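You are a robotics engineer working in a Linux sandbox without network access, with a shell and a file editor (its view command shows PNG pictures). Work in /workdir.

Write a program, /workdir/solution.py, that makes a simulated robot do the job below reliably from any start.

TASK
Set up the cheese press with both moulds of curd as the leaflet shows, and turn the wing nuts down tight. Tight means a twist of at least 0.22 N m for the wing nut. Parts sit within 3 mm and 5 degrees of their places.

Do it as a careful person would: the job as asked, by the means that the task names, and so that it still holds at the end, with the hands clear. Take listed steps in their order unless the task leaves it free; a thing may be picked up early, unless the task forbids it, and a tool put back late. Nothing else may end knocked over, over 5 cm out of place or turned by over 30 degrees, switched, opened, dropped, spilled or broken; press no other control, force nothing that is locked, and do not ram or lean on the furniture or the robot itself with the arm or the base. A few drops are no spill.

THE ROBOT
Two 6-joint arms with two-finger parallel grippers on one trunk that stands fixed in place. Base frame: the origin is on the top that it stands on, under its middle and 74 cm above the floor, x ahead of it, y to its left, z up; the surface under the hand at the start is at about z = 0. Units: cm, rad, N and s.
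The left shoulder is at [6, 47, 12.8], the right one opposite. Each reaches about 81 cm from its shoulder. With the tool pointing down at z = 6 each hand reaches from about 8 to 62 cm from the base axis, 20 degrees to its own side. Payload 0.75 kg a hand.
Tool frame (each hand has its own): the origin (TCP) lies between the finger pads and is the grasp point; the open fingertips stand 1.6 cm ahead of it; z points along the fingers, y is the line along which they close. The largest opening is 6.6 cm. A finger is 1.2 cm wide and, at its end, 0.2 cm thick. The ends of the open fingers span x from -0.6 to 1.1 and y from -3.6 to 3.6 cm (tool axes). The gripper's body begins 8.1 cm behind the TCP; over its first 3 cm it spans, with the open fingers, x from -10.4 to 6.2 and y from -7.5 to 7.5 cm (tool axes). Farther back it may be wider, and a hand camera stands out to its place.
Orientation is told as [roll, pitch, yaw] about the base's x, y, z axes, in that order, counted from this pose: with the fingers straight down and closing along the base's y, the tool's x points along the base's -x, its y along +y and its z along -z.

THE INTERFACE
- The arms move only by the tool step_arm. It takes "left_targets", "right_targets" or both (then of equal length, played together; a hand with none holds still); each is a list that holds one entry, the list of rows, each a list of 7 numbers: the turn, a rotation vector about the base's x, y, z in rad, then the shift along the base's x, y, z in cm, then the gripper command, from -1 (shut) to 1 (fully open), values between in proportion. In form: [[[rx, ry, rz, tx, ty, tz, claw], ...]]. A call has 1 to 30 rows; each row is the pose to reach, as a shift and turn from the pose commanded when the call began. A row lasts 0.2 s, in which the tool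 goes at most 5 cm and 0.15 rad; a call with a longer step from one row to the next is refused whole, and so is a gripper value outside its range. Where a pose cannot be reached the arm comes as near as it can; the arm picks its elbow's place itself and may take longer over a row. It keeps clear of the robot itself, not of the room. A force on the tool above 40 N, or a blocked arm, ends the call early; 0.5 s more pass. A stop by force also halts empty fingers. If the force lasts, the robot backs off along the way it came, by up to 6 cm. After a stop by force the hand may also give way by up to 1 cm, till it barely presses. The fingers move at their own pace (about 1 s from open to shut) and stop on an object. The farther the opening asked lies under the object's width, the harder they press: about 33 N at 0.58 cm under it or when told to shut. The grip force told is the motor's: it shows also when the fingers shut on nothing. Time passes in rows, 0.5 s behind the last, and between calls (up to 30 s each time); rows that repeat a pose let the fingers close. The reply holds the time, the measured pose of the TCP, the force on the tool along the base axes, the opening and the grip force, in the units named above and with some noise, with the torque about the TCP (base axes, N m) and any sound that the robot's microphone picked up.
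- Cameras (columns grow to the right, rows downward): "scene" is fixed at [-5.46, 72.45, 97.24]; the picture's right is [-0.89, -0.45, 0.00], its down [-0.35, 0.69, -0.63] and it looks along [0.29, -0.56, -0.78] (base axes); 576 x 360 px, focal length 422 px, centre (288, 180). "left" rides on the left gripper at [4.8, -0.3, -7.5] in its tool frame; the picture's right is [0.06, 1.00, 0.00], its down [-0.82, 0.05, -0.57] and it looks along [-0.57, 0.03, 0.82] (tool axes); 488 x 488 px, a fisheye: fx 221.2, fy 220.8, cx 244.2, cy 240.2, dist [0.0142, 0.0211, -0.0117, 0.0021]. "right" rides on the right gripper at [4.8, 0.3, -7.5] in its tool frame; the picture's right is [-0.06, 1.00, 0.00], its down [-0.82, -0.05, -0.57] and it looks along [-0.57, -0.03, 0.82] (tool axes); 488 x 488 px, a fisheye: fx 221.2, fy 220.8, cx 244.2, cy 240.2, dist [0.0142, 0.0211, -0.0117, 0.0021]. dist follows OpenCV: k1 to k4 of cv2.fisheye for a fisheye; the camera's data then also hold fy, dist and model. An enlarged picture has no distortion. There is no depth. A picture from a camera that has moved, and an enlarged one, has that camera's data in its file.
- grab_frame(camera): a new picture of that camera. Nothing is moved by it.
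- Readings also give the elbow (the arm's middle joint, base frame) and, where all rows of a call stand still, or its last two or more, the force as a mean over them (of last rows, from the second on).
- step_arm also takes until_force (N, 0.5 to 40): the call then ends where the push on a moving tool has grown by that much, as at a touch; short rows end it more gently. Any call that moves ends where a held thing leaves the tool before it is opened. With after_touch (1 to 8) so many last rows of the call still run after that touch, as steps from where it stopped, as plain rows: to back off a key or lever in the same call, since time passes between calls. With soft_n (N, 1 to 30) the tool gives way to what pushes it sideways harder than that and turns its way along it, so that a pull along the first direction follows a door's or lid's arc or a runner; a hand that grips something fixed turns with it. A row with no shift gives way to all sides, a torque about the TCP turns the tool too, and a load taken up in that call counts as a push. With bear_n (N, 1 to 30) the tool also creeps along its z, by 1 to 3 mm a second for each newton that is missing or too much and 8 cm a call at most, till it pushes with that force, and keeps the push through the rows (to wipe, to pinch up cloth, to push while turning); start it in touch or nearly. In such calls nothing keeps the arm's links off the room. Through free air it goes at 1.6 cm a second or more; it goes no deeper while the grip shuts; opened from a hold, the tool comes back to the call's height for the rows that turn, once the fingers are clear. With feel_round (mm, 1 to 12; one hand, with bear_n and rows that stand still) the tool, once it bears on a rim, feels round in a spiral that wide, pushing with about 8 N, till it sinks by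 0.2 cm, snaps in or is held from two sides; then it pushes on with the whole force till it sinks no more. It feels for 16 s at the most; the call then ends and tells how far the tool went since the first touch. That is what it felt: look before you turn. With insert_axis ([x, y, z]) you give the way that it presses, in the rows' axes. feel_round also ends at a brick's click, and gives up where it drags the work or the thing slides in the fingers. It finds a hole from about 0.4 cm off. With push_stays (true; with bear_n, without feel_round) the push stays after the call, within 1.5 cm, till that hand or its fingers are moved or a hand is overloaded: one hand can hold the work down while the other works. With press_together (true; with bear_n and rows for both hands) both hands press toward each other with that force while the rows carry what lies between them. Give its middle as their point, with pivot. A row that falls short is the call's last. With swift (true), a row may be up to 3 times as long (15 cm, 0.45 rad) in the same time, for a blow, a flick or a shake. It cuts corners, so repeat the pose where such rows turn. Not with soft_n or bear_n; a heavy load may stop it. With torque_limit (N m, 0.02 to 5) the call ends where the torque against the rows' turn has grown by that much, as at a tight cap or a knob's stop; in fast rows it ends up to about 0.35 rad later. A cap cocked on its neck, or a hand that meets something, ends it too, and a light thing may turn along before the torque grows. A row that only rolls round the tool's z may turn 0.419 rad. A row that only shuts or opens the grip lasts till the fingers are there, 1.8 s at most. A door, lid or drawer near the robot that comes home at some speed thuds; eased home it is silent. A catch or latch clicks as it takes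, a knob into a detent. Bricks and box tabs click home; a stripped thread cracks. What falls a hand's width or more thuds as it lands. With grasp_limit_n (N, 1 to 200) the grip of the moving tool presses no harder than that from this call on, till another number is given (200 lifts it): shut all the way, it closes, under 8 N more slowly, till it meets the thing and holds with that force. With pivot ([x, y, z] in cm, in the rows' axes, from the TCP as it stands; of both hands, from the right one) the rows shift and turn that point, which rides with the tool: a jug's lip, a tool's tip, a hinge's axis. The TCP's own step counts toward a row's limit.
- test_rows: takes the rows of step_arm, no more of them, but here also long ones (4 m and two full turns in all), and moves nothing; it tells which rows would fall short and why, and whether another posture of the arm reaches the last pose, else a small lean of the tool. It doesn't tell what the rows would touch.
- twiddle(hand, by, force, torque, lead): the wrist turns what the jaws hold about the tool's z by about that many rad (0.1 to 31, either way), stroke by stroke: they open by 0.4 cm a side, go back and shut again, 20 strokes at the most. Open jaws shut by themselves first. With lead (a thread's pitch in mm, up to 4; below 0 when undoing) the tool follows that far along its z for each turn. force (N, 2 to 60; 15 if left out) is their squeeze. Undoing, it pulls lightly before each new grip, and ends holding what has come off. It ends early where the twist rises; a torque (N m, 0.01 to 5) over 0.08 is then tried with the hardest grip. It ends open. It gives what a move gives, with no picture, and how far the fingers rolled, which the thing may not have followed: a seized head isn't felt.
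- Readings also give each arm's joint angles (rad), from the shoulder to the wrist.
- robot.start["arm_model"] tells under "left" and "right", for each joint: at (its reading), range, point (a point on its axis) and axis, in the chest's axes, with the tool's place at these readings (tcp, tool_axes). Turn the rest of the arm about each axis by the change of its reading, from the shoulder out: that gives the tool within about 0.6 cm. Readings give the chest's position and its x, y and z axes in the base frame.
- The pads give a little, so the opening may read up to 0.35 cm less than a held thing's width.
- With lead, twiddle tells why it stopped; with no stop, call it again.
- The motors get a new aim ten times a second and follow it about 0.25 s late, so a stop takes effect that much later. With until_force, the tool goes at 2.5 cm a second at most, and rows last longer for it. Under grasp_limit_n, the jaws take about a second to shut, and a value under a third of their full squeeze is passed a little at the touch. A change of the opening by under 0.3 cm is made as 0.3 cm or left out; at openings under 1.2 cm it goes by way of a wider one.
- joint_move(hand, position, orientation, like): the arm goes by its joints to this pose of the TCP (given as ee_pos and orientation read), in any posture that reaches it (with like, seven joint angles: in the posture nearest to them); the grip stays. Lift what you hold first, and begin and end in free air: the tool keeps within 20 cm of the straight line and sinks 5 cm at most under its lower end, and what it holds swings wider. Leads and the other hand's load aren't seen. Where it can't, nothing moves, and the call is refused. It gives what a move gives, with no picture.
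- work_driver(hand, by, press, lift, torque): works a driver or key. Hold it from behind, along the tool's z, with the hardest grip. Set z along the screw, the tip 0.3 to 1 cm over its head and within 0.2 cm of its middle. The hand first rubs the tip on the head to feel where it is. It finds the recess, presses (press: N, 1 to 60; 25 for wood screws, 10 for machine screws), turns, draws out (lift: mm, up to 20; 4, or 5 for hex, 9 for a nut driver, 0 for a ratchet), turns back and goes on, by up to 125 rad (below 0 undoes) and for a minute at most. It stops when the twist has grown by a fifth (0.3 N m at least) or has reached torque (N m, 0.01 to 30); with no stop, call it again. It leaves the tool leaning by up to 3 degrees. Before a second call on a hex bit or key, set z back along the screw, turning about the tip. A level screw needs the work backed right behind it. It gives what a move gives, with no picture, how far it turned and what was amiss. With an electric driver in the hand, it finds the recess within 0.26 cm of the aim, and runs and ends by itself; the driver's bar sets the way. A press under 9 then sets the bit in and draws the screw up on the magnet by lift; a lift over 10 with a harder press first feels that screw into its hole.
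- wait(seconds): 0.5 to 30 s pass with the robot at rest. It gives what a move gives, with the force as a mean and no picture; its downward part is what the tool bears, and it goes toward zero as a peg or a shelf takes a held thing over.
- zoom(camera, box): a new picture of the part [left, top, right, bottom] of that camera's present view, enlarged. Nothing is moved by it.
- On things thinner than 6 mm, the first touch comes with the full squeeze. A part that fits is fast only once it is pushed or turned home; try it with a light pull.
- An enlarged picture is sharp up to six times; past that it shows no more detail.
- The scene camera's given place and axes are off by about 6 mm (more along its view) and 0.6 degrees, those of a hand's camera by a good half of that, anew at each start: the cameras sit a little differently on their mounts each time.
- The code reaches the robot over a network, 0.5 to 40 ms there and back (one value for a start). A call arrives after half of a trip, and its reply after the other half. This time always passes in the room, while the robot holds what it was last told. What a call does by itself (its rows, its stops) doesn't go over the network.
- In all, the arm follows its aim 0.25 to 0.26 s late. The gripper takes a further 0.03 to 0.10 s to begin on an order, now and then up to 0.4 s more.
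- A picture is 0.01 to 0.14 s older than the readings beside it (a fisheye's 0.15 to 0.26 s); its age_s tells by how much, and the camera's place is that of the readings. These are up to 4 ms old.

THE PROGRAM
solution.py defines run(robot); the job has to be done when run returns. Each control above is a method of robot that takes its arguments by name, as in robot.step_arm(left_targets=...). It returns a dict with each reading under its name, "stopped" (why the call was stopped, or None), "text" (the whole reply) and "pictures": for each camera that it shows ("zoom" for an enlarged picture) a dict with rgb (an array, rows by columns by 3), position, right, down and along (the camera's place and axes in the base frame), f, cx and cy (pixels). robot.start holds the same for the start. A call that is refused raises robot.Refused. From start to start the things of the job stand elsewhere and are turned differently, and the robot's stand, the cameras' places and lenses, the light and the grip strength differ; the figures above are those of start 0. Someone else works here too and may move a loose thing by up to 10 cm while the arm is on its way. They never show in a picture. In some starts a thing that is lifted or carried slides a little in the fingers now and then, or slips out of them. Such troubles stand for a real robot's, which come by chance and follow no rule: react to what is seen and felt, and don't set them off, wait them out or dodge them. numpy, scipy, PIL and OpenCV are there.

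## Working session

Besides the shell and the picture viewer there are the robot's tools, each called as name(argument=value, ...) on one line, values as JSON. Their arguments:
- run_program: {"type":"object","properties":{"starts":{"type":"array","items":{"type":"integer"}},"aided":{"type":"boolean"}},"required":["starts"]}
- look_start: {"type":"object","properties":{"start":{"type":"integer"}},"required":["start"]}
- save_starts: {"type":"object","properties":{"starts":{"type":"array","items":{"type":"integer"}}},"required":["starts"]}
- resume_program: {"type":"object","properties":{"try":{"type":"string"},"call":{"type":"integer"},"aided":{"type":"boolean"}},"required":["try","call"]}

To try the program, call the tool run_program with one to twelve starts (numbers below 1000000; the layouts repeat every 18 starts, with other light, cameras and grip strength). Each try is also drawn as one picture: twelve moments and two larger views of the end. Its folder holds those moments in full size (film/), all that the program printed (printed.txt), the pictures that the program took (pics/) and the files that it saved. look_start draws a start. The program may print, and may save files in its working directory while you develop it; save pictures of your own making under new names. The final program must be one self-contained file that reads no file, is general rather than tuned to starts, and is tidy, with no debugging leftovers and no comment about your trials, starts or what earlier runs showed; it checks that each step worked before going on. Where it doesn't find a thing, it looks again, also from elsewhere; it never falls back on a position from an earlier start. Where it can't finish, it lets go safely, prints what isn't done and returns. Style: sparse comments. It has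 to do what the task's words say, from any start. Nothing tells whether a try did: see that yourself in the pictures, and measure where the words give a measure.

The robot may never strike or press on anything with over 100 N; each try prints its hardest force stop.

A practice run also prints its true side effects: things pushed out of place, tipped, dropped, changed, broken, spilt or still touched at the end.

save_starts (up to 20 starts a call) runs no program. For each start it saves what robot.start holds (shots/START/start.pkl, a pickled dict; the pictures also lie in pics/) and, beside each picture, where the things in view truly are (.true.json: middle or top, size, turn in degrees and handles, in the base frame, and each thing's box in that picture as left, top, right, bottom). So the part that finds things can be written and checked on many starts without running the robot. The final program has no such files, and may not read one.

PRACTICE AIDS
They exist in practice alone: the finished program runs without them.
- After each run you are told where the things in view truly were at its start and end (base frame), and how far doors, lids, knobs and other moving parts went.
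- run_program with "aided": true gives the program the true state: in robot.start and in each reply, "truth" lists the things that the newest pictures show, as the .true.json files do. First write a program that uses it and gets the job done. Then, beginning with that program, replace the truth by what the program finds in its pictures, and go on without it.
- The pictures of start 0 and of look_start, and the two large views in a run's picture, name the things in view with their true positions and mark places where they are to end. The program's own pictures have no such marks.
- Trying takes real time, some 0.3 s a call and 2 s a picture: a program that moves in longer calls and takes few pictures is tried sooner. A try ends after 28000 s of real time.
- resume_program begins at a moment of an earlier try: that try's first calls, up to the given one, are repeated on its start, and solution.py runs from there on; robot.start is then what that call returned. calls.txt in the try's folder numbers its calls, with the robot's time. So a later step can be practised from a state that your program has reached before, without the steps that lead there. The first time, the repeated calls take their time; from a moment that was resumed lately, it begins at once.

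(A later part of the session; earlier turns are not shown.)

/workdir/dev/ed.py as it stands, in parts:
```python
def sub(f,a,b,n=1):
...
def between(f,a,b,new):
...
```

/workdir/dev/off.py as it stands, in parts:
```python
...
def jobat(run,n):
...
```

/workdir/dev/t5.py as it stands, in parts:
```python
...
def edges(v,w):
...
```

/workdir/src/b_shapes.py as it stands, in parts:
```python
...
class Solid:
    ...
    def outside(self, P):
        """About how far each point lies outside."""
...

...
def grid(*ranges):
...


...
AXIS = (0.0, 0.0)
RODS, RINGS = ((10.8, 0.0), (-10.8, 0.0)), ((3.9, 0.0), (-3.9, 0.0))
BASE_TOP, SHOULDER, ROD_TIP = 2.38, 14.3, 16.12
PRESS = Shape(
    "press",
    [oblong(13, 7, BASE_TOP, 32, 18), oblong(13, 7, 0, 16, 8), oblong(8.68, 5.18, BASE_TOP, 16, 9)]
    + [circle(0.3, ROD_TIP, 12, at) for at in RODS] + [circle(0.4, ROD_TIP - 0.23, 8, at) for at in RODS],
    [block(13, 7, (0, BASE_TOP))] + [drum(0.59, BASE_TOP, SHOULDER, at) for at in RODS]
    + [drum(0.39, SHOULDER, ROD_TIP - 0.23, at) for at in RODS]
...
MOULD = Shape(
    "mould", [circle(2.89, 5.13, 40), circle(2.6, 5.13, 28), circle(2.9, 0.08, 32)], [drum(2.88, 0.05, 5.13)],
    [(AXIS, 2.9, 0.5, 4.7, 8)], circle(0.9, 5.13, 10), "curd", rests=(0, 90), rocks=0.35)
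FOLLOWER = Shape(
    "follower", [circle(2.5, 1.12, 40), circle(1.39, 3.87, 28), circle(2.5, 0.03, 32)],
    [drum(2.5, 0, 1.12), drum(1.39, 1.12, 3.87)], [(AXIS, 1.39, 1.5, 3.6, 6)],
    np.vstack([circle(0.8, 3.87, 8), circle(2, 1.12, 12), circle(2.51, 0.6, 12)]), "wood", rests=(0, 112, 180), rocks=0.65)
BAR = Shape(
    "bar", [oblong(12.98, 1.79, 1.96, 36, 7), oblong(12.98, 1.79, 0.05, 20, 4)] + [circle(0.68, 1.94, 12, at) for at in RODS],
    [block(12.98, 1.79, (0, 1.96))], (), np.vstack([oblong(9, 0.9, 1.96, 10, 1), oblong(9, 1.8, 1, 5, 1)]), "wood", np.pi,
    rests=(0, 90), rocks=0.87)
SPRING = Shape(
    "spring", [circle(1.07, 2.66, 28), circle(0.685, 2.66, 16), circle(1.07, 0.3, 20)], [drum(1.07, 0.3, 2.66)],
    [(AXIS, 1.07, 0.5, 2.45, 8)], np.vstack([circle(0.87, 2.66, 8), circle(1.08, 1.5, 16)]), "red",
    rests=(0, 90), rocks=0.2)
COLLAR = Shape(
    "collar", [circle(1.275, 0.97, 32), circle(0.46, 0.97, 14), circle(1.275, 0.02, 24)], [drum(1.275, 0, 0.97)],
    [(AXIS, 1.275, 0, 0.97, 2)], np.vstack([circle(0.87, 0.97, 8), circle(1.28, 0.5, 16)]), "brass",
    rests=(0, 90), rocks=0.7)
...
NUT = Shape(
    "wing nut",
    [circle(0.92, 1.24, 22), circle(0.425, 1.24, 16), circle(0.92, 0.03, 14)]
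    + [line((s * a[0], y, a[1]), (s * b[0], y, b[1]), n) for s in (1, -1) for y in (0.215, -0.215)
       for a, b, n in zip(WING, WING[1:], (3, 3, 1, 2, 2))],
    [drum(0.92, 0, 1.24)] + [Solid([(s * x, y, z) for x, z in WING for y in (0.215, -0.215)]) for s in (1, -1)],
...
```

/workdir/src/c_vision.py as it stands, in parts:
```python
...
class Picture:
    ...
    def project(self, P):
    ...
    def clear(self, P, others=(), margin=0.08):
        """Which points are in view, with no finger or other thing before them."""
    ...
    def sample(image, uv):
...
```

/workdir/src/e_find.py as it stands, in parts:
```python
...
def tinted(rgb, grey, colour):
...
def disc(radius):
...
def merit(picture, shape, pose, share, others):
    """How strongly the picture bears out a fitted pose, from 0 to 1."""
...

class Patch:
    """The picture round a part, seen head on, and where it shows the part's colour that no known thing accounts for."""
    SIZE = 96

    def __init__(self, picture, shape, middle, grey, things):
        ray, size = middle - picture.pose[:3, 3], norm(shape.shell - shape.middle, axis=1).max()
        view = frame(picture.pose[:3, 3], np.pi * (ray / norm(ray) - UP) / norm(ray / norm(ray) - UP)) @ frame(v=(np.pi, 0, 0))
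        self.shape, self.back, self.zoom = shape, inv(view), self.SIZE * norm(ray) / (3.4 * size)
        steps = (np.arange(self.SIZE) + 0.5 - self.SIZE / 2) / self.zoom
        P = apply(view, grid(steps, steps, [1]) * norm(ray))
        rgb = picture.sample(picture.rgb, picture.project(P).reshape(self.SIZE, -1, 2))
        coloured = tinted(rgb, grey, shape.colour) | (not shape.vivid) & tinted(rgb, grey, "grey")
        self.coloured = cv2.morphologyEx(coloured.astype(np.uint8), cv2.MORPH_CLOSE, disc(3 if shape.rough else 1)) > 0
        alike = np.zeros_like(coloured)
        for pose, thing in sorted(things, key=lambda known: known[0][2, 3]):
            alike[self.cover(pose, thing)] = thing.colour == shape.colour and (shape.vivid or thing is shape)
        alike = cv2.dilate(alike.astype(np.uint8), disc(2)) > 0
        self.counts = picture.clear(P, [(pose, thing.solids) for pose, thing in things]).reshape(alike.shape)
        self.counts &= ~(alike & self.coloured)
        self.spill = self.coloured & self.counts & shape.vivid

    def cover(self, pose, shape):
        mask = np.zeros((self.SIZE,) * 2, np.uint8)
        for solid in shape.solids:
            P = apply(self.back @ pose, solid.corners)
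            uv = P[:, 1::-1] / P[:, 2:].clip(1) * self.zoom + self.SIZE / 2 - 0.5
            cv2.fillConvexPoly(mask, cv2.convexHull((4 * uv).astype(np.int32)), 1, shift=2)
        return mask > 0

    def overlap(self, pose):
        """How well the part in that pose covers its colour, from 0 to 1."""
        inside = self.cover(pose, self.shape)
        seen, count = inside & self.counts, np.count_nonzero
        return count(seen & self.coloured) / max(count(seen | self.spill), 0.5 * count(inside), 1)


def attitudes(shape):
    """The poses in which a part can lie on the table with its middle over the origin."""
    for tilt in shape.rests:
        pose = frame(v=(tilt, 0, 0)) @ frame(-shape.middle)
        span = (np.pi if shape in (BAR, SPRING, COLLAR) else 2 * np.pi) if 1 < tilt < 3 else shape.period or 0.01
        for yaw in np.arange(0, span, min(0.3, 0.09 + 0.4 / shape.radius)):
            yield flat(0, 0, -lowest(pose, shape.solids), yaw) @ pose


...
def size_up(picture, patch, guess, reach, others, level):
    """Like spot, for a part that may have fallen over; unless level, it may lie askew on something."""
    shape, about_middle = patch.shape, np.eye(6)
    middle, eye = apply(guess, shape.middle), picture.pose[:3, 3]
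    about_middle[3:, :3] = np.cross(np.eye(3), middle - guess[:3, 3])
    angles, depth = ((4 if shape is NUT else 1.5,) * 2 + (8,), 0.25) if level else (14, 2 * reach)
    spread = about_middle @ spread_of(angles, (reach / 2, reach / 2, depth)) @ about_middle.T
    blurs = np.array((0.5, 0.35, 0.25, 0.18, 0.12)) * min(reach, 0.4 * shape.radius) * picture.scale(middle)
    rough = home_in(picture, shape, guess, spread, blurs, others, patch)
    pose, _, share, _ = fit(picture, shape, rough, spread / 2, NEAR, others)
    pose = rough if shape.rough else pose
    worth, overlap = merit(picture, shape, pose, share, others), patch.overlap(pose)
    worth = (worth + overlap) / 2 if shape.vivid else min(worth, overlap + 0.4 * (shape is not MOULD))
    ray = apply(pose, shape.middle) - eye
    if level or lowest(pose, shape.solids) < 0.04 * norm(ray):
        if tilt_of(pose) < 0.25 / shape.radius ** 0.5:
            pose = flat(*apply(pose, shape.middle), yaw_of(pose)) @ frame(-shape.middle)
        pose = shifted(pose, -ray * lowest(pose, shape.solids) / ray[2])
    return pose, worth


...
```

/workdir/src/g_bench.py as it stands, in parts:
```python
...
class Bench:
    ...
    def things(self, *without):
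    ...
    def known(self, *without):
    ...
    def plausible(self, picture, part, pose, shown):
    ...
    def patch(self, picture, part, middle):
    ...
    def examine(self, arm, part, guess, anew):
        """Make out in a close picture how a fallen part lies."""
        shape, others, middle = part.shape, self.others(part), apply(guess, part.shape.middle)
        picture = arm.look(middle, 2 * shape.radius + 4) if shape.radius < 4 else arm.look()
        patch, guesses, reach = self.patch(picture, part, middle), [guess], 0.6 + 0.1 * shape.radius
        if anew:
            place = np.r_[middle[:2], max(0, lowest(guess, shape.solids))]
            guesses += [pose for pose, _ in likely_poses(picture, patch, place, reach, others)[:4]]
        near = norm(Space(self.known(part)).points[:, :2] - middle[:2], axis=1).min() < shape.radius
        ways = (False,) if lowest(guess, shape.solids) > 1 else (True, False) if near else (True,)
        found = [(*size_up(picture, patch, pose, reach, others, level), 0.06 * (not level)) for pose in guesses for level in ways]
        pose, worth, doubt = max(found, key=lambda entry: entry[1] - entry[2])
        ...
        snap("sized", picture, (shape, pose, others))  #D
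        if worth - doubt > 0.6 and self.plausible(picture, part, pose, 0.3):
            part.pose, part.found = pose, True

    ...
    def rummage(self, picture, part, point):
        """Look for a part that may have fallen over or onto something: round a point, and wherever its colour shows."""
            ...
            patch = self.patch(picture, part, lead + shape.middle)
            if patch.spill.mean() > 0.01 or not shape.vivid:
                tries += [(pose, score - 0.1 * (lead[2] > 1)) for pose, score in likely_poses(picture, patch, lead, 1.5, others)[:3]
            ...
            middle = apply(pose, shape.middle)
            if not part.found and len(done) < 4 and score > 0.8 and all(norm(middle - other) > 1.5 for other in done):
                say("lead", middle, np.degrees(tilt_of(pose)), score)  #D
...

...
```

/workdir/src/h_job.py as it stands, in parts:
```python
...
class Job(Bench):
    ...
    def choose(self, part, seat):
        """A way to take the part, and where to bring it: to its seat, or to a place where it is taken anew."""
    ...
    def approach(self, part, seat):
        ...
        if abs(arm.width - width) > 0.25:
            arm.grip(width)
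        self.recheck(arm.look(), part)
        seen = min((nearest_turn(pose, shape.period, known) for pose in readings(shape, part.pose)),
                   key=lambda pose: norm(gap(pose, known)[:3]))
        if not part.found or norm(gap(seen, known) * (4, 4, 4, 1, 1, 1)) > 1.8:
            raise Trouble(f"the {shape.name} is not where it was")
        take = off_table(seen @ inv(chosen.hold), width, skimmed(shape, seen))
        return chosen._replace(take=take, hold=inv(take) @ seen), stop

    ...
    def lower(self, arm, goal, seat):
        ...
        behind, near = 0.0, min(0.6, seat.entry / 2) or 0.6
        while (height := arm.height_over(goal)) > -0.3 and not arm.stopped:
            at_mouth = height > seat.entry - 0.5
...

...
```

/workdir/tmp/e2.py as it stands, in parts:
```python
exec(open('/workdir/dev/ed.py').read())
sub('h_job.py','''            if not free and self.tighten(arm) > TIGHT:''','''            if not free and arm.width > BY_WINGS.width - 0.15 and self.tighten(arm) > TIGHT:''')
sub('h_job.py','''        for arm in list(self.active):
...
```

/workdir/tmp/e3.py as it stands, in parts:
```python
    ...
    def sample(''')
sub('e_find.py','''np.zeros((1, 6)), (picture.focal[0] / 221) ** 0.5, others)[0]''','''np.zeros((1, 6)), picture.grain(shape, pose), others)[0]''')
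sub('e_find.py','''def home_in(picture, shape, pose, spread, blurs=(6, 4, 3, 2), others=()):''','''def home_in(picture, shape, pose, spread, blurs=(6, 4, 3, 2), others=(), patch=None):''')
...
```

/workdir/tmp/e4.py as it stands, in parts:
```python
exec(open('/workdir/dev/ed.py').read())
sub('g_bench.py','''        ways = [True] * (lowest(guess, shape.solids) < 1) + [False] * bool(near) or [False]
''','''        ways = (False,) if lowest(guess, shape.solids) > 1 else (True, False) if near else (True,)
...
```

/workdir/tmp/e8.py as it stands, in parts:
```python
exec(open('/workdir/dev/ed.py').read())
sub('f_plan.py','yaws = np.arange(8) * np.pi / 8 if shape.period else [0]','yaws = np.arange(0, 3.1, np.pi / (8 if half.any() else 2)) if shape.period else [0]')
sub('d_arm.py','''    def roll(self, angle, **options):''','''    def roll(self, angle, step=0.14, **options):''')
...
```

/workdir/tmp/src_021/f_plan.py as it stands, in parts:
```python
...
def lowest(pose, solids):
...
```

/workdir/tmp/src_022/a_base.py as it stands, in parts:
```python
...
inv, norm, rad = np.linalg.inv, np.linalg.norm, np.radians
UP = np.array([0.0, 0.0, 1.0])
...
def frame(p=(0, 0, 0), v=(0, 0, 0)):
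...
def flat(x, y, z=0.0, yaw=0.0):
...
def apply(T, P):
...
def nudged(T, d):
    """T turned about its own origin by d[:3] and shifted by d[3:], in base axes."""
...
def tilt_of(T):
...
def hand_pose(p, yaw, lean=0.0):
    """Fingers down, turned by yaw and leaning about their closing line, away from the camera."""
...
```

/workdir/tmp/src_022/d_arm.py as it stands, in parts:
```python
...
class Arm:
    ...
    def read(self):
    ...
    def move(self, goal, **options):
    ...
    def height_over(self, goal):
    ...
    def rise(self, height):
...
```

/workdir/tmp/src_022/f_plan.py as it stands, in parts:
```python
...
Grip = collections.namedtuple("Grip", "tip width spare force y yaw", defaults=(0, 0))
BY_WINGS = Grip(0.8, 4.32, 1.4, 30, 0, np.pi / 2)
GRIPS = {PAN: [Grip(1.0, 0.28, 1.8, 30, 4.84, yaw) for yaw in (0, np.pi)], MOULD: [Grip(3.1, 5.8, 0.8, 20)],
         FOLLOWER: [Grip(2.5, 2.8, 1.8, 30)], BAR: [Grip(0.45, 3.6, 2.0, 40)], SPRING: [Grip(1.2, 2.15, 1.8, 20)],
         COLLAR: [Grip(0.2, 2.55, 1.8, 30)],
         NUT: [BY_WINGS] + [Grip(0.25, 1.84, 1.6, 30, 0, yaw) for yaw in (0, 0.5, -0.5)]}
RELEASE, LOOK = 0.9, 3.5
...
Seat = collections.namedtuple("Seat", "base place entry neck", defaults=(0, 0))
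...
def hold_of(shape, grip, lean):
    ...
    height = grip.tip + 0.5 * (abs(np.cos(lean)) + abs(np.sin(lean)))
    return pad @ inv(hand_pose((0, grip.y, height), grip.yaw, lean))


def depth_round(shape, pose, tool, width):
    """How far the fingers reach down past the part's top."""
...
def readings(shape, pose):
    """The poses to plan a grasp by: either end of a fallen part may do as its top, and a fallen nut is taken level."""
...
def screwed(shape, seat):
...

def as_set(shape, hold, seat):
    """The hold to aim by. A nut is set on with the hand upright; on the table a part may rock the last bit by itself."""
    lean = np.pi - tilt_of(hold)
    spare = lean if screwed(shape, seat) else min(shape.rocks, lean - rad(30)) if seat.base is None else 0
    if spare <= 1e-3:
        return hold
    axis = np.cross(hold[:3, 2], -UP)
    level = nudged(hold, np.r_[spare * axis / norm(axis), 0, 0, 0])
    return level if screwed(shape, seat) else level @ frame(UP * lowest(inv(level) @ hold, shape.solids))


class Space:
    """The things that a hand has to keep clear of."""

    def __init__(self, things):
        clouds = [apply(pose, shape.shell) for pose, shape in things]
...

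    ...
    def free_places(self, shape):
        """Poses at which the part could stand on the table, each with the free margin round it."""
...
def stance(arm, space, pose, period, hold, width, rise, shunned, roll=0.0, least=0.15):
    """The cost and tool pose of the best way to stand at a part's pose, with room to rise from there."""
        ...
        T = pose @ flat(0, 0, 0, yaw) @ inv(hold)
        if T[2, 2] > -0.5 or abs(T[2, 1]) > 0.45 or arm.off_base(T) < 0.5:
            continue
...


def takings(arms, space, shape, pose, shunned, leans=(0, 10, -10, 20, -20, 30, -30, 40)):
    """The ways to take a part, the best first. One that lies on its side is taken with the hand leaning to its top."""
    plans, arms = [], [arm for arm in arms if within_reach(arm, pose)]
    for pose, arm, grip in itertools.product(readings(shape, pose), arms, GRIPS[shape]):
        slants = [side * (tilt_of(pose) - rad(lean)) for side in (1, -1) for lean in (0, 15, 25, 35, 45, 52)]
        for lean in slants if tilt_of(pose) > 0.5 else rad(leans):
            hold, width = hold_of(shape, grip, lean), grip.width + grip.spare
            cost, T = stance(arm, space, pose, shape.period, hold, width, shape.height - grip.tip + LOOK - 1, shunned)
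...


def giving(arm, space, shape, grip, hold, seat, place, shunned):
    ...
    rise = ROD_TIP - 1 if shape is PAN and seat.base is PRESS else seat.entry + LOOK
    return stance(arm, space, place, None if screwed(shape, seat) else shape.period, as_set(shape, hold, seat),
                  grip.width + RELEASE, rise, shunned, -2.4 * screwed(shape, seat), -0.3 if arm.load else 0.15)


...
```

```bash
cd /workdir && cat > tmp/e5.py <<'E'
exec(open('/workdir/dev/ed.py').read())
between('e_find.py','class Patch:','def attitudes(','''class Patch:
    """The picture round a part, seen head on, with the signs of the part that no known thing accounts for: its
    colour, or for a pale part on the grey table its edges."""
    SIZE = 96

    def __init__(self, picture, shape, middle, grey, things):
        ray, size = middle - picture.pose[:3, 3], norm(shape.shell - shape.middle, axis=1).max()
        view = frame(picture.pose[:3, 3], np.pi * (ray / norm(ray) - UP) / norm(ray / norm(ray) - UP)) @ frame(v=(np.pi, 0, 0))
        self.shape, self.back, self.zoom = shape, inv(view), self.SIZE * norm(ray) / (3.4 * size)
        steps = (np.arange(self.SIZE) + 0.5 - self.SIZE / 2) / self.zoom
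        P = apply(view, grid(steps, steps, [1]) * norm(ray))
        rgb = picture.sample(picture.rgb, picture.project(P).reshape(self.SIZE, -1, 2))
        self.counts = picture.clear(P, [(pose, thing.solids) for pose, thing in things]).reshape(rgb.shape[:2])
        behind = np.full(self.counts.shape, "table", object)
        for pose, thing in sorted(things, key=lambda known: known[0][2, 3]):
            behind[self.cover(pose, thing)] = thing.colour

        def amid(mask):
            return cv2.erode(mask.astype(np.uint8), disc(3)) > 0

        signs = tinted(rgb, grey, shape.colour)
        if shape.vivid:
            signs = cv2.morphologyEx(signs.astype(np.uint8), cv2.MORPH_CLOSE, disc(3 if shape.rough else 1)) > 0
            self.counts &= ~signs | amid(behind != shape.colour)
        else:
            slope = norm(np.gradient(np.log(cv2.GaussianBlur(rgb.mean(2), (0, 0), 1) + 20)), axis=0)
            signs = (signs | tinted(rgb, grey, "grey")) & amid(np.isin(behind, ("wood", "blue")))
            signs |= (slope > 0.04) & amid((behind == "table") & self.counts)
        self.signs = signs & self.counts

    def cover(self, pose, shape):
        mask = np.zeros((self.SIZE,) * 2, np.uint8)
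        for solid in shape.solids:
            P = apply(self.back @ pose, solid.corners)
            uv = P[:, 1::-1] / P[:, 2:].clip(1) * self.zoom + self.SIZE / 2 - 0.5
            cv2.fillConvexPoly(mask, cv2.convexHull((4 * uv).astype(np.int32)), 1, shift=2)
        return mask > 0 if shape.vivid or shape is not self.shape else cv2.dilate(mask, disc(3)) > 0

    def overlap(self, pose):
        """How well the part in that pose accounts for the signs, from 0 to 1."""
        inside, count = self.cover(pose, self.shape), np.count_nonzero
        whole = count(inside & self.counts | self.signs) if self.shape.vivid else count(self.signs)
        return count(inside & self.signs) / max(whole, (0.5 if self.shape.vivid else 0.15) * count(inside), 1)


''')
sub('e_find.py','''((4 if shape is NUT else 1.5,) * 2 + (8,), 0.25)''','''((6 if shape is NUT else 0.2,) * 2 + (8,), 0.25)''')
sub('e_find.py','''    worth, overlap = merit(picture, shape, pose, share, others), patch.overlap(pose)
    worth = (worth + overlap) / 2 if shape.vivid else min(worth, overlap + 0.4 * (shape is not MOULD))
''','''    worth, overlap = merit(picture, shape, pose, share, others) + 2 * shape.rough, patch.overlap(pose)
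    worth = (worth + overlap) / 2 - 0.1 if shape.vivid else min(worth, overlap)
''')
sub('g_bench.py','''            if patch.spill.mean() > 0.01 or not shape.vivid:''','''            if patch.signs[24:72, 24:72].mean() > 0.04:''')
sub('g_bench.py','''and score > 0.8 and''','''and score > 0.9 and''')
sub('g_bench.py','''0.06 * (not level))''','''0.08 * (not level))''')
sub('g_bench.py','''        if worth - doubt > 0.6 and self.plausible(picture, part, pose, 0.3):
''','''        sunk = min(solid.outside(apply(inv(pose), P)).min() for solid in shape.solids) < -0.7
        if worth - doubt > 0.6 and not sunk and self.plausible(picture, part, pose, 0.3):
''')
sub('g_bench.py','''        near = norm(Space(self.known(part)).points[:, :2] - middle[:2], axis=1).min() < shape.radius
''','''        P = Space(self.known(part)).points
        near = norm(P[:, :2] - middle[:2], axis=1).min() < shape.radius
''')
E
python tmp/e5.py; (python dev/t23.py spring bar fol nut2 > tmp/o1.txt 2>&1 &  python dev/t23.py nut mould > tmp/o2.txt 2>&1; wait); cat tmp/o1.txt tmp/o2.txt | grep -v lead | cut -c1-150
```

```text
== spring 374 [ 32.01 -19.68  31.59] True 4.2
[374] sized spring [ 21.04 -17.52   1.07] 39.68 90.11 0.69 0.00 0.75 true [20.5, -17.8, 1.1] y38 t90
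== spring 377 [ 14.1  -10.66  31.54] True 4.0
[377] sized spring [ 20.98 -17.46   1.07] 36.03 90.14 0.75 0.00 0.84 true [20.5, -17.8, 1.1] y38 t90
== spring 380 [ 20.26 -20.6   31.54] True 3.8
[380] sized spring [ 21.08 -17.57   1.08] 33.49 89.62 0.67 0.00 0.72 true [20.5, -17.8, 1.1] y38 t90
== spring 383 [ 25.82 -11.03  29.19] True 5.4
[383] sized spring [ 20.99 -17.4    1.07] 33.00 89.95 0.69 0.00 0.83 true [20.5, -17.8, 1.1] y38 t90
== spring 389 [ 21.8  -19.29  14.48] True 3.8
[389] sized spring [ 21.02 -17.51   1.08] 37.92 89.71 0.72 0.00 0.83 true [20.5, -17.8, 1.1] y38 t90
== spring 394 [ 21.33 -18.67  29.  ] True 3.8
[394] sized spring [ 21.06 -17.55   1.07] 31.42 89.92 0.69 0.00 0.81 true [20.5, -17.8, 1.1] y38 t90
== spring 404 [ 15.72 -18.83  29.46] True 3.8
[404] sized spring [ 20.81 -17.33   1.07] 36.57 89.82 0.69 0.00 0.80 true [20.5, -17.8, 1.1] y38 t90
== spring 413 [ 27.73 -18.56  29.31] True 4.7
[413] sized spring [ 20.94 -17.43   1.07] 38.60 89.76 0.69 0.00 0.84 true [20.5, -17.8, 1.1] y38 t90
== spring 418 [ 21.22 -18.95  15.07] True 3.9
[418] sized spring [ 20.86 -17.42   1.07] 39.80 89.85 0.72 0.00 0.79 true [20.5, -17.8, 1.1] y38 t90
== spring 424 [ 19.99 -18.81  29.36] True 4.1
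[424] sized spring [ 21.09 -17.58   1.08] 33.17 89.71 0.68 0.00 0.79 true [20.5, -17.8, 1.1] y38 t90
== bar 367 [12.12  6.48 28.65] True 20.8
[367] sized bar [15.1  6.6  1.8] 93.64 89.70 0.79 0.00 0.77 true [15.0, 6.1, 1.8] y-87 t90
== bar 369 [13.63  5.83 28.62] True 23.3
[369] sized bar [15.33  6.56  1.8 ] 93.46 89.57 0.81 0.00 0.82 true [15.0, 6.1, 1.8] y-87 t90
== fol 371 [24.26  1.61 29.9 ] False 6.0
[371] sized follower [27.86  0.18  2.04] 152.39 113.47 0.59 0.08 0.91 true [27.8, 0.6, 4.9] y159 t81
== fol 373 [18.94  2.75 29.83] False 6.1
[373] sized follower [28.    0.29  3.34] 142.44 105.54 0.58 0.08 0.92 true [27.8, 0.6, 4.9] y159 t81
== fol 375 [30.87  4.32 29.78] False 6.4
[375] sized follower [27.46 -0.36  5.08] 6.99 130.59 0.65 0.08 0.88 true [27.8, 0.6, 4.9] y159 t81
== fol 381 [21.62  0.2  20.74] True 6.1
[381] sized follower [27.36  0.58  5.15] 153.40 81.45 0.75 0.08 0.92 true [27.8, 0.6, 4.9] y159 t81
== fol 384 [22.58  0.76 28.62] True 6.8
[384] sized follower [27.4   0.64  5.29] 149.08 81.05 0.69 0.08 0.93 true [27.8, 0.6, 4.9] y159 t81
== fol 392 [30.    3.56 20.45] False 6.0
[392] sized follower [27.68  0.01  5.16] -24.43 158.83 0.66 0.08 0.86 true [27.8, 0.6, 4.9] y159 t81
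== fol 396 [23.68  3.93 29.31] False 6.7
[396] sized follower [27.67 -0.49  4.06] 25.55 125.23 0.61 0.08 0.90 true [27.8, 0.6, 4.9] y159 t81
== fol 399 [17.97  4.7  29.42] True 6.1
[399] sized follower [26.96  0.68  5.85] 147.95 87.52 0.71 0.08 0.90 true [27.8, 0.6, 4.9] y159 t81
== fol 403 [29.16  3.46 21.97] False 6.7
[403] sized follower [27.42  0.32  4.56] -7.12 172.00 0.62 0.08 0.86 true [27.8, 0.6, 4.9] y159 t81
== fol 407 [23.92  4.06 29.8 ] False 6.6
[407] sized follower [27.78 -0.98  2.08] 21.08 109.08 0.61 0.08 0.92 true [27.8, 0.6, 4.9] y159 t81
== nut2 551 [ 14.37 -23.61  33.81] True 7.0
[551] sized wing nut [ 15.93 -25.9    0.91] -59.39 90.07 0.78 0.00 0.86 true [15.5, -25.7, 0.9] y-60 t90
== nut2 554 [  9.59 -31.78  34.09] True 9.4
[554] sized wing nut [  1.26 -38.04   0.92] 45.06 92.24 0.63 0.00 0.65 true [15.5, -25.7, 0.9] y-60 t90
== nut2 556 [ 9.65 -5.76 33.47] False 8.8
[556] sized wing nut [ 15.62 -24.28   1.08] -47.38 81.96 0.44 0.00 0.96 true [15.5, -25.7, 0.9] y-60 t90
[556] sized wing nut [ 13.47 -38.26   1.31] -41.01 144.07 0.52 0.00 0.52 true [15.5, -25.7, 0.9] y-60 t90
== nut2 558 [ 21.27 -33.74  33.76] True 9.2
[558] sized wing nut [ 15.79 -25.66   0.95] -59.59 88.28 0.68 0.00 0.89 true [15.5, -25.7, 0.9] y-60 t90
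== nut2 560 [ 31.78 -23.99  33.53] True 3.8
[560] sized wing nut [ 17.45 -26.64   1.33] -92.13 66.17 0.70 0.00 0.98 true [15.5, -25.7, 0.9] y-60 t90
== nut2 562 [ 27.3  -43.72  33.91] False 8.1
[562] sized wing nut [ 17.35 -26.53   1.17] -83.43 76.77 0.57 0.00 0.81 true [15.5, -25.7, 0.9] y-60 t90
== nut 808 [14.62 -3.3  28.48] True 8.9
[808] sized wing nut [18.47 -4.93  0.81] 62.42 119.32 0.75 0.00 0.90 true [17.7, -4.9, 0.8] y-118 t119
== nut 818 [  8.83 -10.52  29.71] True 7.7
[818] sized wing nut [18.03 -5.01  1.09] 57.31 81.40 0.61 0.00 0.95 true [17.7, -4.9, 0.8] y-118 t119
== nut 820 [22.22 -4.51 29.11] True 10.9
[820] sized wing nut [18.62 -5.03  0.83] 64.05 116.86 0.71 0.00 0.80 true [17.7, -4.9, 0.8] y-118 t119
== nut 826 [ 9.6  -5.75 33.93] True 10.0
[826] sized wing nut [18.48 -4.93  0.83] 62.33 118.76 0.67 0.00 0.92 true [17.7, -4.9, 0.8] y-118 t119
== nut 834 [ 8.84  5.59 34.76] True 9.5
[834] sized wing nut [ 5.33 -0.42  1.04] -86.48 83.66 0.55 0.00 0.84 true [17.7, -4.9, 0.8] y-118 t119
[834] sized wing nut [18.4  -4.92  0.82] 61.70 118.21 0.64 0.00 1.00 true [17.7, -4.9, 0.8] y-118 t119
== nut 839 [  9.57 -10.43  28.75] True 7.8
[839] sized wing nut [18.53 -5.01  0.82] 61.88 118.34 0.72 0.00 0.84 true [17.7, -4.9, 0.8] y-118 t119
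== nut 842 [ 14.4  -24.01  34.15] True 4.3
[842] sized wing nut [18.77 -5.1   0.9 ] 55.50 101.85 0.60 0.00 0.75 true [17.7, -4.9, 0.8] y-118 t119
== nut 850 [29.49 -8.11 33.77] True 16.7
[850] sized wing nut [18.66 -4.94  0.88] 63.52 108.32 0.71 0.00 0.81 true [17.7, -4.9, 0.8] y-118 t119
== nut 858 [28.94  7.79 34.52] False 19.0
[858] sized wing nut [35.19  6.45  2.6 ] -89.52 101.06 0.66 0.08 0.66 true [17.7, -4.9, 0.8] y-118 t119
[858] sized wing nut [19.44 -5.13  0.89] 84.11 103.65 0.56 0.00 0.66 true [17.7, -4.9, 0.8] y-118 t119
[858] sized wing nut [33.51  5.19 12.33] 90.79 12.22 0.61 0.08 0.64 true [30.0, -10.8, 16.5] y107 t0
[858] sized wing nut [26.64  5.95  5.15] 90.20 94.45 0.53 0.08 0.53 true [17.7, -4.9, 0.8] y-118 t119
== mould 204 [30.87  5.68 29.92] False 14.4
[204] sized mould [34.58  3.96  2.92] -89.99 90.84 0.46 0.00 0.46 true [25.0, -1.0, 4.8] y23 t0
[204] sized mould [32.6  33.54  2.91] -9.27 89.42 0.43 0.00 0.98 true [53.8, 11.5, 3.2] y23 t89
[204] sized mould [24.38  5.91  6.21] 6.14 86.31 0.52 0.08 0.52 true [25.0, -1.0, 4.8] y23 t0
[204] sized mould [34.59  4.    2.92] -90.18 90.89 0.35 0.00 0.35 true [25.0, -1.0, 4.8] y23 t0
== mould 208 [28.01  4.14 27.41] False 15.8
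[208] sized mould [25.32  6.04  8.59] -1.41 87.95 0.63 0.08 0.63 true [25.0, -1.0, 4.8] y23 t0
[208] sized mould [25.2  -5.22  6.2 ] 6.06 99.93 0.41 0.08 0.41 true [25.0, -1.0, 4.8] y23 t0
[208] sized mould [23.86  5.65  4.62] 5.47 88.48 0.59 0.08 0.59 true [25.0, -1.0, 4.8] y23 t0
[208] sized mould [23.87  5.66  4.69] 4.50 88.40 0.60 0.08 0.60 true [25.0, -1.0, 4.8] y23 t0
== mould 251 [21.92 15.84 29.56] False 10.2
[251] sized mould [29.97 31.48  3.4 ] 1.69 21.74 0.29 0.08 1.00 true [53.8, 11.5, 3.2] y23 t89
[251] sized mould [31.63 31.89  3.81] -65.50 43.42 0.30 0.08 0.80 true [53.8, 11.5, 3.2] y23 t89
[251] sized mould [22.15 36.73  3.79] -0.04 40.88 0.45 0.08 0.78 true [25.0, -1.0, 4.8] y23 t0
[251] sized mould [21.65  6.14  6.69] 179.70 106.89 0.77 0.08 0.85 true [25.0, -1.0, 4.8] y23 t0
== mould 255 [20.64 16.97 21.7 ] False 5.1

== mould 258 [21.41  4.31 29.43] False 11.2
[258] sized mould [32.49 32.99  2.89] -30.16 90.33 0.39 0.00 0.65 true [53.8, 11.5, 3.2] y23 t89
[258] sized mould [23.85  5.84  4.63] 2.09 87.84 0.47 0.08 0.47 true [25.0, -1.0, 4.8] y23 t0
[258] sized mould [27.72  2.34  2.94] -28.31 88.33 -0.50 0.08 0.58 true [25.0, -1.0, 4.8] y23 t0
== mould 262 [24.21  3.64 27.03] False 15.8
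[262] sized mould [34.09 32.14  3.83] 22.31 137.41 0.56 0.08 0.89 true [53.8, 11.5, 3.2] y23 t89
[262] sized mould [24.35  2.97 12.97] -115.46 80.08 0.43 0.08 0.74 true [25.0, -1.0, 4.8] y23 t0
[262] sized mould [23.27  5.58  4.32] 5.49 88.94 0.53 0.08 0.53 true [25.0, -1.0, 4.8] y23 t0
[262] sized mould [24.78  0.75 10.33] 178.65 91.14 0.18 0.08 0.18 true [25.0, -1.0, 4.8] y23 t0
== mould 264 [22.32 -0.11 29.42] False 13.9
[264] sized mould [32.9  32.63  2.88] -30.95 90.04 0.36 0.00 0.72 true [53.8, 11.5, 3.2] y23 t89
[264] sized mould [23.85  5.67  3.13] 0.51 96.14 0.49 0.08 0.49 true [25.0, -1.0, 4.8] y23 t0
== mould 266 [16.47  0.55 29.2 ] False 7.5
[266] sized mould [25.23  5.29  6.22] 0.75 95.36 0.62 0.08 0.62 true [25.0, -1.0, 4.8] y23 t0
```

```bash
cd /workdir && cat > tmp/e6.py <<'E'
exec(open('/workdir/dev/ed.py').read())
sub('e_find.py','''if shape.vivid else min(worth, overlap)''','''if shape.vivid else min(worth, overlap - 0.12)''')
sub('f_plan.py','''BY_WINGS = Grip(0.8, 4.32, 1.4, 30, 0, np.pi / 2)
''','''BY_WINGS, EDGEWISE = Grip(0.8, 4.32, 1.4, 30, 0, np.pi / 2), Grip(-0.6, 2.0, 2.0, 40)
''')
sub('f_plan.py','''    return pad @ inv(hand_pose((0, grip.y, height), grip.yaw, lean))
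''','''    side = frame(shape.middle, (np.pi / 2, 0, 0)) if grip is EDGEWISE else np.eye(4)
    return pad @ inv(side @ hand_pose((0, grip.y, height), grip.yaw, lean))
''')
between('f_plan.py','def as_set(','class Space','''def as_set(shape, hold, seat):
    """The hold to aim by. A nut is set on with the hand upright. On the table a part may rock the last bit by itself;
    one that is too far over for that is turned as far as the hand can."""
    lean = np.pi - tilt_of(hold)
    spare = lean if screwed(shape, seat) else 0
    if seat.base is None:
        spare = max(min(shape.rocks, lean - rad(30)), lean - rad(45))
    if spare <= 1e-3:
        return hold
    axis = np.cross(hold[:3, 2], -UP)
    level = nudged(hold, np.r_[spare * axis / norm(axis), 0, 0, 0])
    return level if screwed(shape, seat) else level @ frame(UP * lowest(inv(level) @ hold, shape.solids))


''')
sub('f_plan.py','abs(T[2, 1]) > 0.45','abs(T[2, 1]) > 0.72')
sub('f_plan.py','''    for pose, arm, grip in itertools.product(readings(shape, pose), arms, GRIPS[shape]):
        slants = [side * (tilt_of(pose) - rad(lean)) for side in (1, -1) for lean in (0, 15, 25, 35, 45, 52)]
        for lean in slants if tilt_of(pose) > 0.5 else rad(leans):
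''','''    grips = [EDGEWISE] if shape is BAR and abs(pose[2, 1]) > 0.7 else GRIPS[shape]
    for pose, arm, grip in itertools.product(readings(shape, pose), arms, grips):
        slants = [side * (tilt_of(pose) - rad(lean)) for side in (1, -1) for lean in (0, 15, 25, 35, 42, 48, 54)]
        for lean in slants if tilt_of(pose) > 0.5 and grip is not EDGEWISE else rad(leans):
''')
sub('f_plan.py','''    return stance(arm, space, place, None if screwed(shape, seat) else shape.period, as_set(shape, hold, seat),
                  grip.width + RELEASE, rise, shunned, -2.4 * screwed(shape, seat), -0.3 if arm.load else 0.15)
''','''    aim = as_set(shape, hold, seat)
    cost, T = stance(arm, space, place, None if screwed(shape, seat) else shape.period, aim, grip.width + RELEASE, rise,
                     shunned, -2.4 * screwed(shape, seat), -0.3 if arm.load else 0.15)
    return cost + 60 * max(0, tilt_of(inv(aim) @ hold) - shape.rocks), T
''')
sub('h_job.py','''        while (height := arm.height_over(goal)) > -0.3 and not arm.stopped:''','''        while (height := arm.height_over(goal)) > (-0.3 if seat.entry < 1 else 0.1) and not arm.stopped:''')
sub('h_job.py','''        arm.grip(width)
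        arm.rise(max(seat.entry + 1, depth_round(part.shape, part.pose, arm.pose, width) + 2))
        if seat.base is None:
''','''        arm.grip(width)
        if abs(arm.pose[2, 1]) > 0.3:
            arm.move(arm.pose @ frame(-3.5 * UP), speed=1)
        arm.rise(max(seat.entry + 1, depth_round(part.shape, part.pose, arm.pose, width) + 2))
        if seat.base is None:
            part.found = tilt_of(part.pose) < 0.15
''')
E
python tmp/e6.py; cat > dev/t24.py <<'E'
exec(open('/workdir/dev/off.py').read())
import time
def lying(shape,tilt,x,y,yaw):
    pose=frame(v=(rad(tilt),0,0))@frame(-shape.middle); return flat(x,y,-lowest(pose,shape.solids),yaw)@pose
Z={NUT:15.3,SPRING:11.2,BAR:9.2,COLLAR:14.3}
rng=np.random.default_rng(int(sys.argv[1]))
for run,n,shape,tilts in (('023_start146',805,NUT,(90,120)),('023_start144',371,SPRING,(90,)),('023_start145',362,BAR,(90,)),('023_start147',368,FOLLOWER,(112,)),('023_start148',201,MOULD,(90,))):
    job=jobat(run,n); part=[p for p in job.parts if p.shape is shape and not p.found][0]
    for a in job.arms: a.load=None
    seat={FOLLOWER:Seat(PRESS,flat(3.9,0,5.2),2.2),MOULD:Seat(PRESS,flat(-3.9,0,2.2),.4)}.get(shape) or Seat(PRESS,flat(*(AXIS if shape is BAR else RODS[1]),Z[shape]),ROD_TIP-Z[shape],SHOULDER-Z[shape])
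    places=[p for p,m in Space(job.things(part)).free_places(shape if shape is not BAR else MOULD) if m>(1.5 if shape is not BAR else 8)]
    for tilt in tilts:
        for k in range(5):
            P=places[rng.integers(len(places))]; yaw=rng.uniform(0,6.28)
            part.pose=lying(shape,tilt,*P[:2,3],yaw); t=time.time()
            c,stop=job.choose(part,seat)
            if c.arm is None: print(shape.name,tilt,P[:2,3],round(np.degrees(yaw)),'NONE',len(takings(job.arms,Space(job.things(part)),shape,part.pose,[])),round(time.time()-t,1)); continue
            aim=as_set(shape,c.hold,stop)
            print(shape.name,tilt,P[:2,3],round(np.degrees(yaw)),c.arm.side,round(c.cost,1),'w',c.grip.width,'take tilt',round(180-np.degrees(tilt_of(c.take))),'lean',round(180-np.degrees(tilt_of(c.hold))),'left',round(np.degrees(tilt_of(inv(aim)@c.hold))),'relay' if stop is not seat else '',round(time.time()-t,1))
E
(python dev/t24.py 1 > tmp/o1.txt 2>&1 &  python dev/t24.py 2 > tmp/o2.txt 2>&1; wait); sort -s -k1,2 tmp/o1.txt tmp/o2.txt
```

```text
bar 90 [ 30. -33.] 353 right 28.9 w 2.0 take tilt 10 lean 90 left 50 relay 1.5
bar 90 [ 42. -18.] 261 right 29.0 w 2.0 take tilt 10 lean 90 left 50 relay 1.5
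bar 90 [ 45. -15.] 195 right 28.9 w 2.0 take tilt 10 lean 90 left 50 relay 1.4
bar 90 [ 45. -18.] 58 right 28.9 w 2.0 take tilt 10 lean 90 left 50 relay 1.3
bar 90 [ 30. -33.] 349 right 28.9 w 2.0 take tilt 10 lean 90 left 50 relay 1.4
bar 90 [ 39. -24.] 279 right 29.0 w 2.0 take tilt 10 lean 90 left 50 relay 1.5
bar 90 [ 45. -12.] 333 right 29.1 w 2.0 take tilt 10 lean 90 left 50 relay 1.5
bar 90 [ 33. -30.] 169 right 28.9 w 2.0 take tilt 10 lean 90 left 50 relay 1.4
bar 90 [ 39. -18.] 39 right 28.9 w 2.0 take tilt 10 lean 90 left 50 relay 1.2
bar 90 [ 42. -24.] 38 right 28.9 w 2.0 take tilt 10 lean 90 left 50 relay 1.2
follower 112 [21. 27.] 42 left 17.0 w 2.8 take tilt 35 lean 77 left 37 relay 28.1
follower 112 [27. 30.] 224 left 18.1 w 2.8 take tilt 35 lean 77 left 37 relay 26.3
follower 112 [24. 24.] 221 left 16.6 w 2.8 take tilt 42 lean 70 left 37 relay 29.1
follower 112 [ 39. -12.] 330 right 17.5 w 2.8 take tilt 35 lean 77 left 37 relay 36.9
follower 112 [21. 30.] 190 left 20.2 w 2.8 take tilt 38 lean 77 left 37 relay 29.6
follower 112 [ 45. -12.] 318 right 16.7 w 2.8 take tilt 35 lean 77 left 37 relay 52.0
follower 112 [12. -9.] 245 right 36.6 w 2.8 take tilt 39 lean 87 left 42 relay 44.6
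follower 112 [27. 24.] 232 left 17.6 w 2.8 take tilt 48 lean 64 left 34 relay 31.3
follower 112 [39. 21.] 146 left 22.2 w 2.8 take tilt 38 lean 77 left 37 relay 27.6
follower 112 [30. 33.] 214 left 17.6 w 2.8 take tilt 35 lean 77 left 37 relay 29.5
mould 90 [9. 6.] 165 left 13.9 w 5.8 take tilt 25 lean 65 left 20 relay 38.6
mould 90 [15. 30.] 231 left 23.6 w 5.8 take tilt 15 lean 75 left 30 relay 22.7
mould 90 [ 9. 12.] 307 left 30.7 w 5.8 take tilt 21 lean 75 left 30 relay 39.6
mould 90 [12. 12.] 94 left 14.0 w 5.8 take tilt 25 lean 65 left 20 relay 37.7
mould 90 [27. 21.] 302 left 13.7 w 5.8 take tilt 35 lean 55 left 20 relay 26.2
mould 90 [24. 18.] 310 left 14.1 w 5.8 take tilt 25 lean 65 left 20 relay 34.4
mould 90 [12. 12.] 321 right 23.8 w 5.8 take tilt 29 lean 65 left 20 relay 47.1
mould 90 [18. 30.] 221 left 23.3 w 5.8 take tilt 15 lean 75 left 30 relay 19.2
mould 90 [ 9. 15.] 179 left 13.7 w 5.8 take tilt 25 lean 65 left 20 relay 26.0
mould 90 [42. -6.] 249 left 14.1 w 5.8 take tilt 35 lean 55 left 20 relay 42.6
spring 90 [ 12. -15.] 48 right 14.1 w 2.15 take tilt 35 lean 55 left 0  44.8
spring 90 [24. 27.] 145 left 12.8 w 2.15 take tilt 42 lean 48 left 0  24.5
spring 90 [42.  9.] 94 left 16.5 w 2.15 take tilt 35 lean 55 left 0  32.6
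spring 90 [12. 33.] 270 left 13.7 w 2.15 take tilt 48 lean 42 left 0  8.0
spring 90 [ 9. 12.] 175 left 12.4 w 2.15 take tilt 48 lean 42 left 0  27.6
spring 90 [ 15. -18.] 348 right 21.9 w 2.15 take tilt 35 lean 55 left 0  52.8
spring 90 [33. 33.] 246 left 12.7 w 2.15 take tilt 48 lean 42 left 0  19.4
spring 90 [ 21. -21.] 67 right 12.9 w 2.15 take tilt 42 lean 48 left 0  29.7
spring 90 [21. 21.] 124 left 12.7 w 2.15 take tilt 42 lean 48 left 0  25.5
spring 90 [ 33. -30.] 321 right 12.2 w 2.15 take tilt 42 lean 48 left 0  32.4
wing nut 90 [ 24. -30.] 342 right 13.0 w 4.32 take tilt 35 lean 55 left 23 relay 4.9
wing nut 90 [24. 27.] 52 left 10.8 w 4.32 take tilt 35 lean 55 left 23 relay 3.7
wing nut 90 [ 42. -15.] 112 right 12.9 w 4.32 take tilt 25 lean 65 left 23 relay 4.7
wing nut 90 [45.  0.] 152 left 13.0 w 4.32 take tilt 25 lean 65 left 23 relay 3.1
wing nut 90 [15.  9.] 147 left 11.2 w 4.32 take tilt 25 lean 65 left 23 relay 7.8
wing nut 120 [ 42. -12.] 198 right 74.4 w 4.32 take tilt 0 lean 120 left 75 relay 4.9
wing nut 120 [ 9. 24.] 271 left 21.2 w 4.32 take tilt 48 lean 72 left 27 relay 6.3
wing nut 120 [  9. -15.] 194 left 40.8 w 4.32 take tilt 25 lean 95 left 50 relay 10.9
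wing nut 120 [ 42. -18.] 284 right 51.6 w 4.32 take tilt 15 lean 105 left 60 relay 5.3
wing nut 120 [ 18. -21.] 109 right 42.2 w 4.32 take tilt 25 lean 95 left 50 relay 5.1
wing nut 90 [42. -6.] 107 right 34.8 w 4.32 take tilt 0 lean 90 left 45 relay 5.2
wing nut 90 [15.  3.] 293 left 21.3 w 4.32 take tilt 15 lean 75 left 30 relay 11.2
wing nut 90 [21. 24.] 216 left 10.6 w 4.32 take tilt 25 lean 65 left 23 relay 3.4
wing nut 90 [ 9. 27.] 262 left 11.8 w 4.32 take tilt 25 lean 65 left 23 relay 4.6
wing nut 90 [45. 30.] 20 left 10.8 w 4.32 take tilt 35 lean 55 left 23 relay 4.0
wing nut 120 [12. 21.] 99 left 21.0 w 4.32 take tilt 48 lean 72 left 27 relay 6.4
wing nut 120 [12. 30.] 202 left 65.0 w 4.32 take tilt 0 lean 120 left 75 relay 5.0
wing nut 120 [ 33. -18.] 54 right 22.7 w 4.32 take tilt 48 lean 72 left 27 relay 6.0
wing nut 120 [ 39. -27.] 241 right 24.1 w 4.32 take tilt 48 lean 72 left 27 relay 6.4
wing nut 120 [ 21. -21.] 152 right 70.4 w 4.32 take tilt 0 lean 120 left 75 relay 4.5
```

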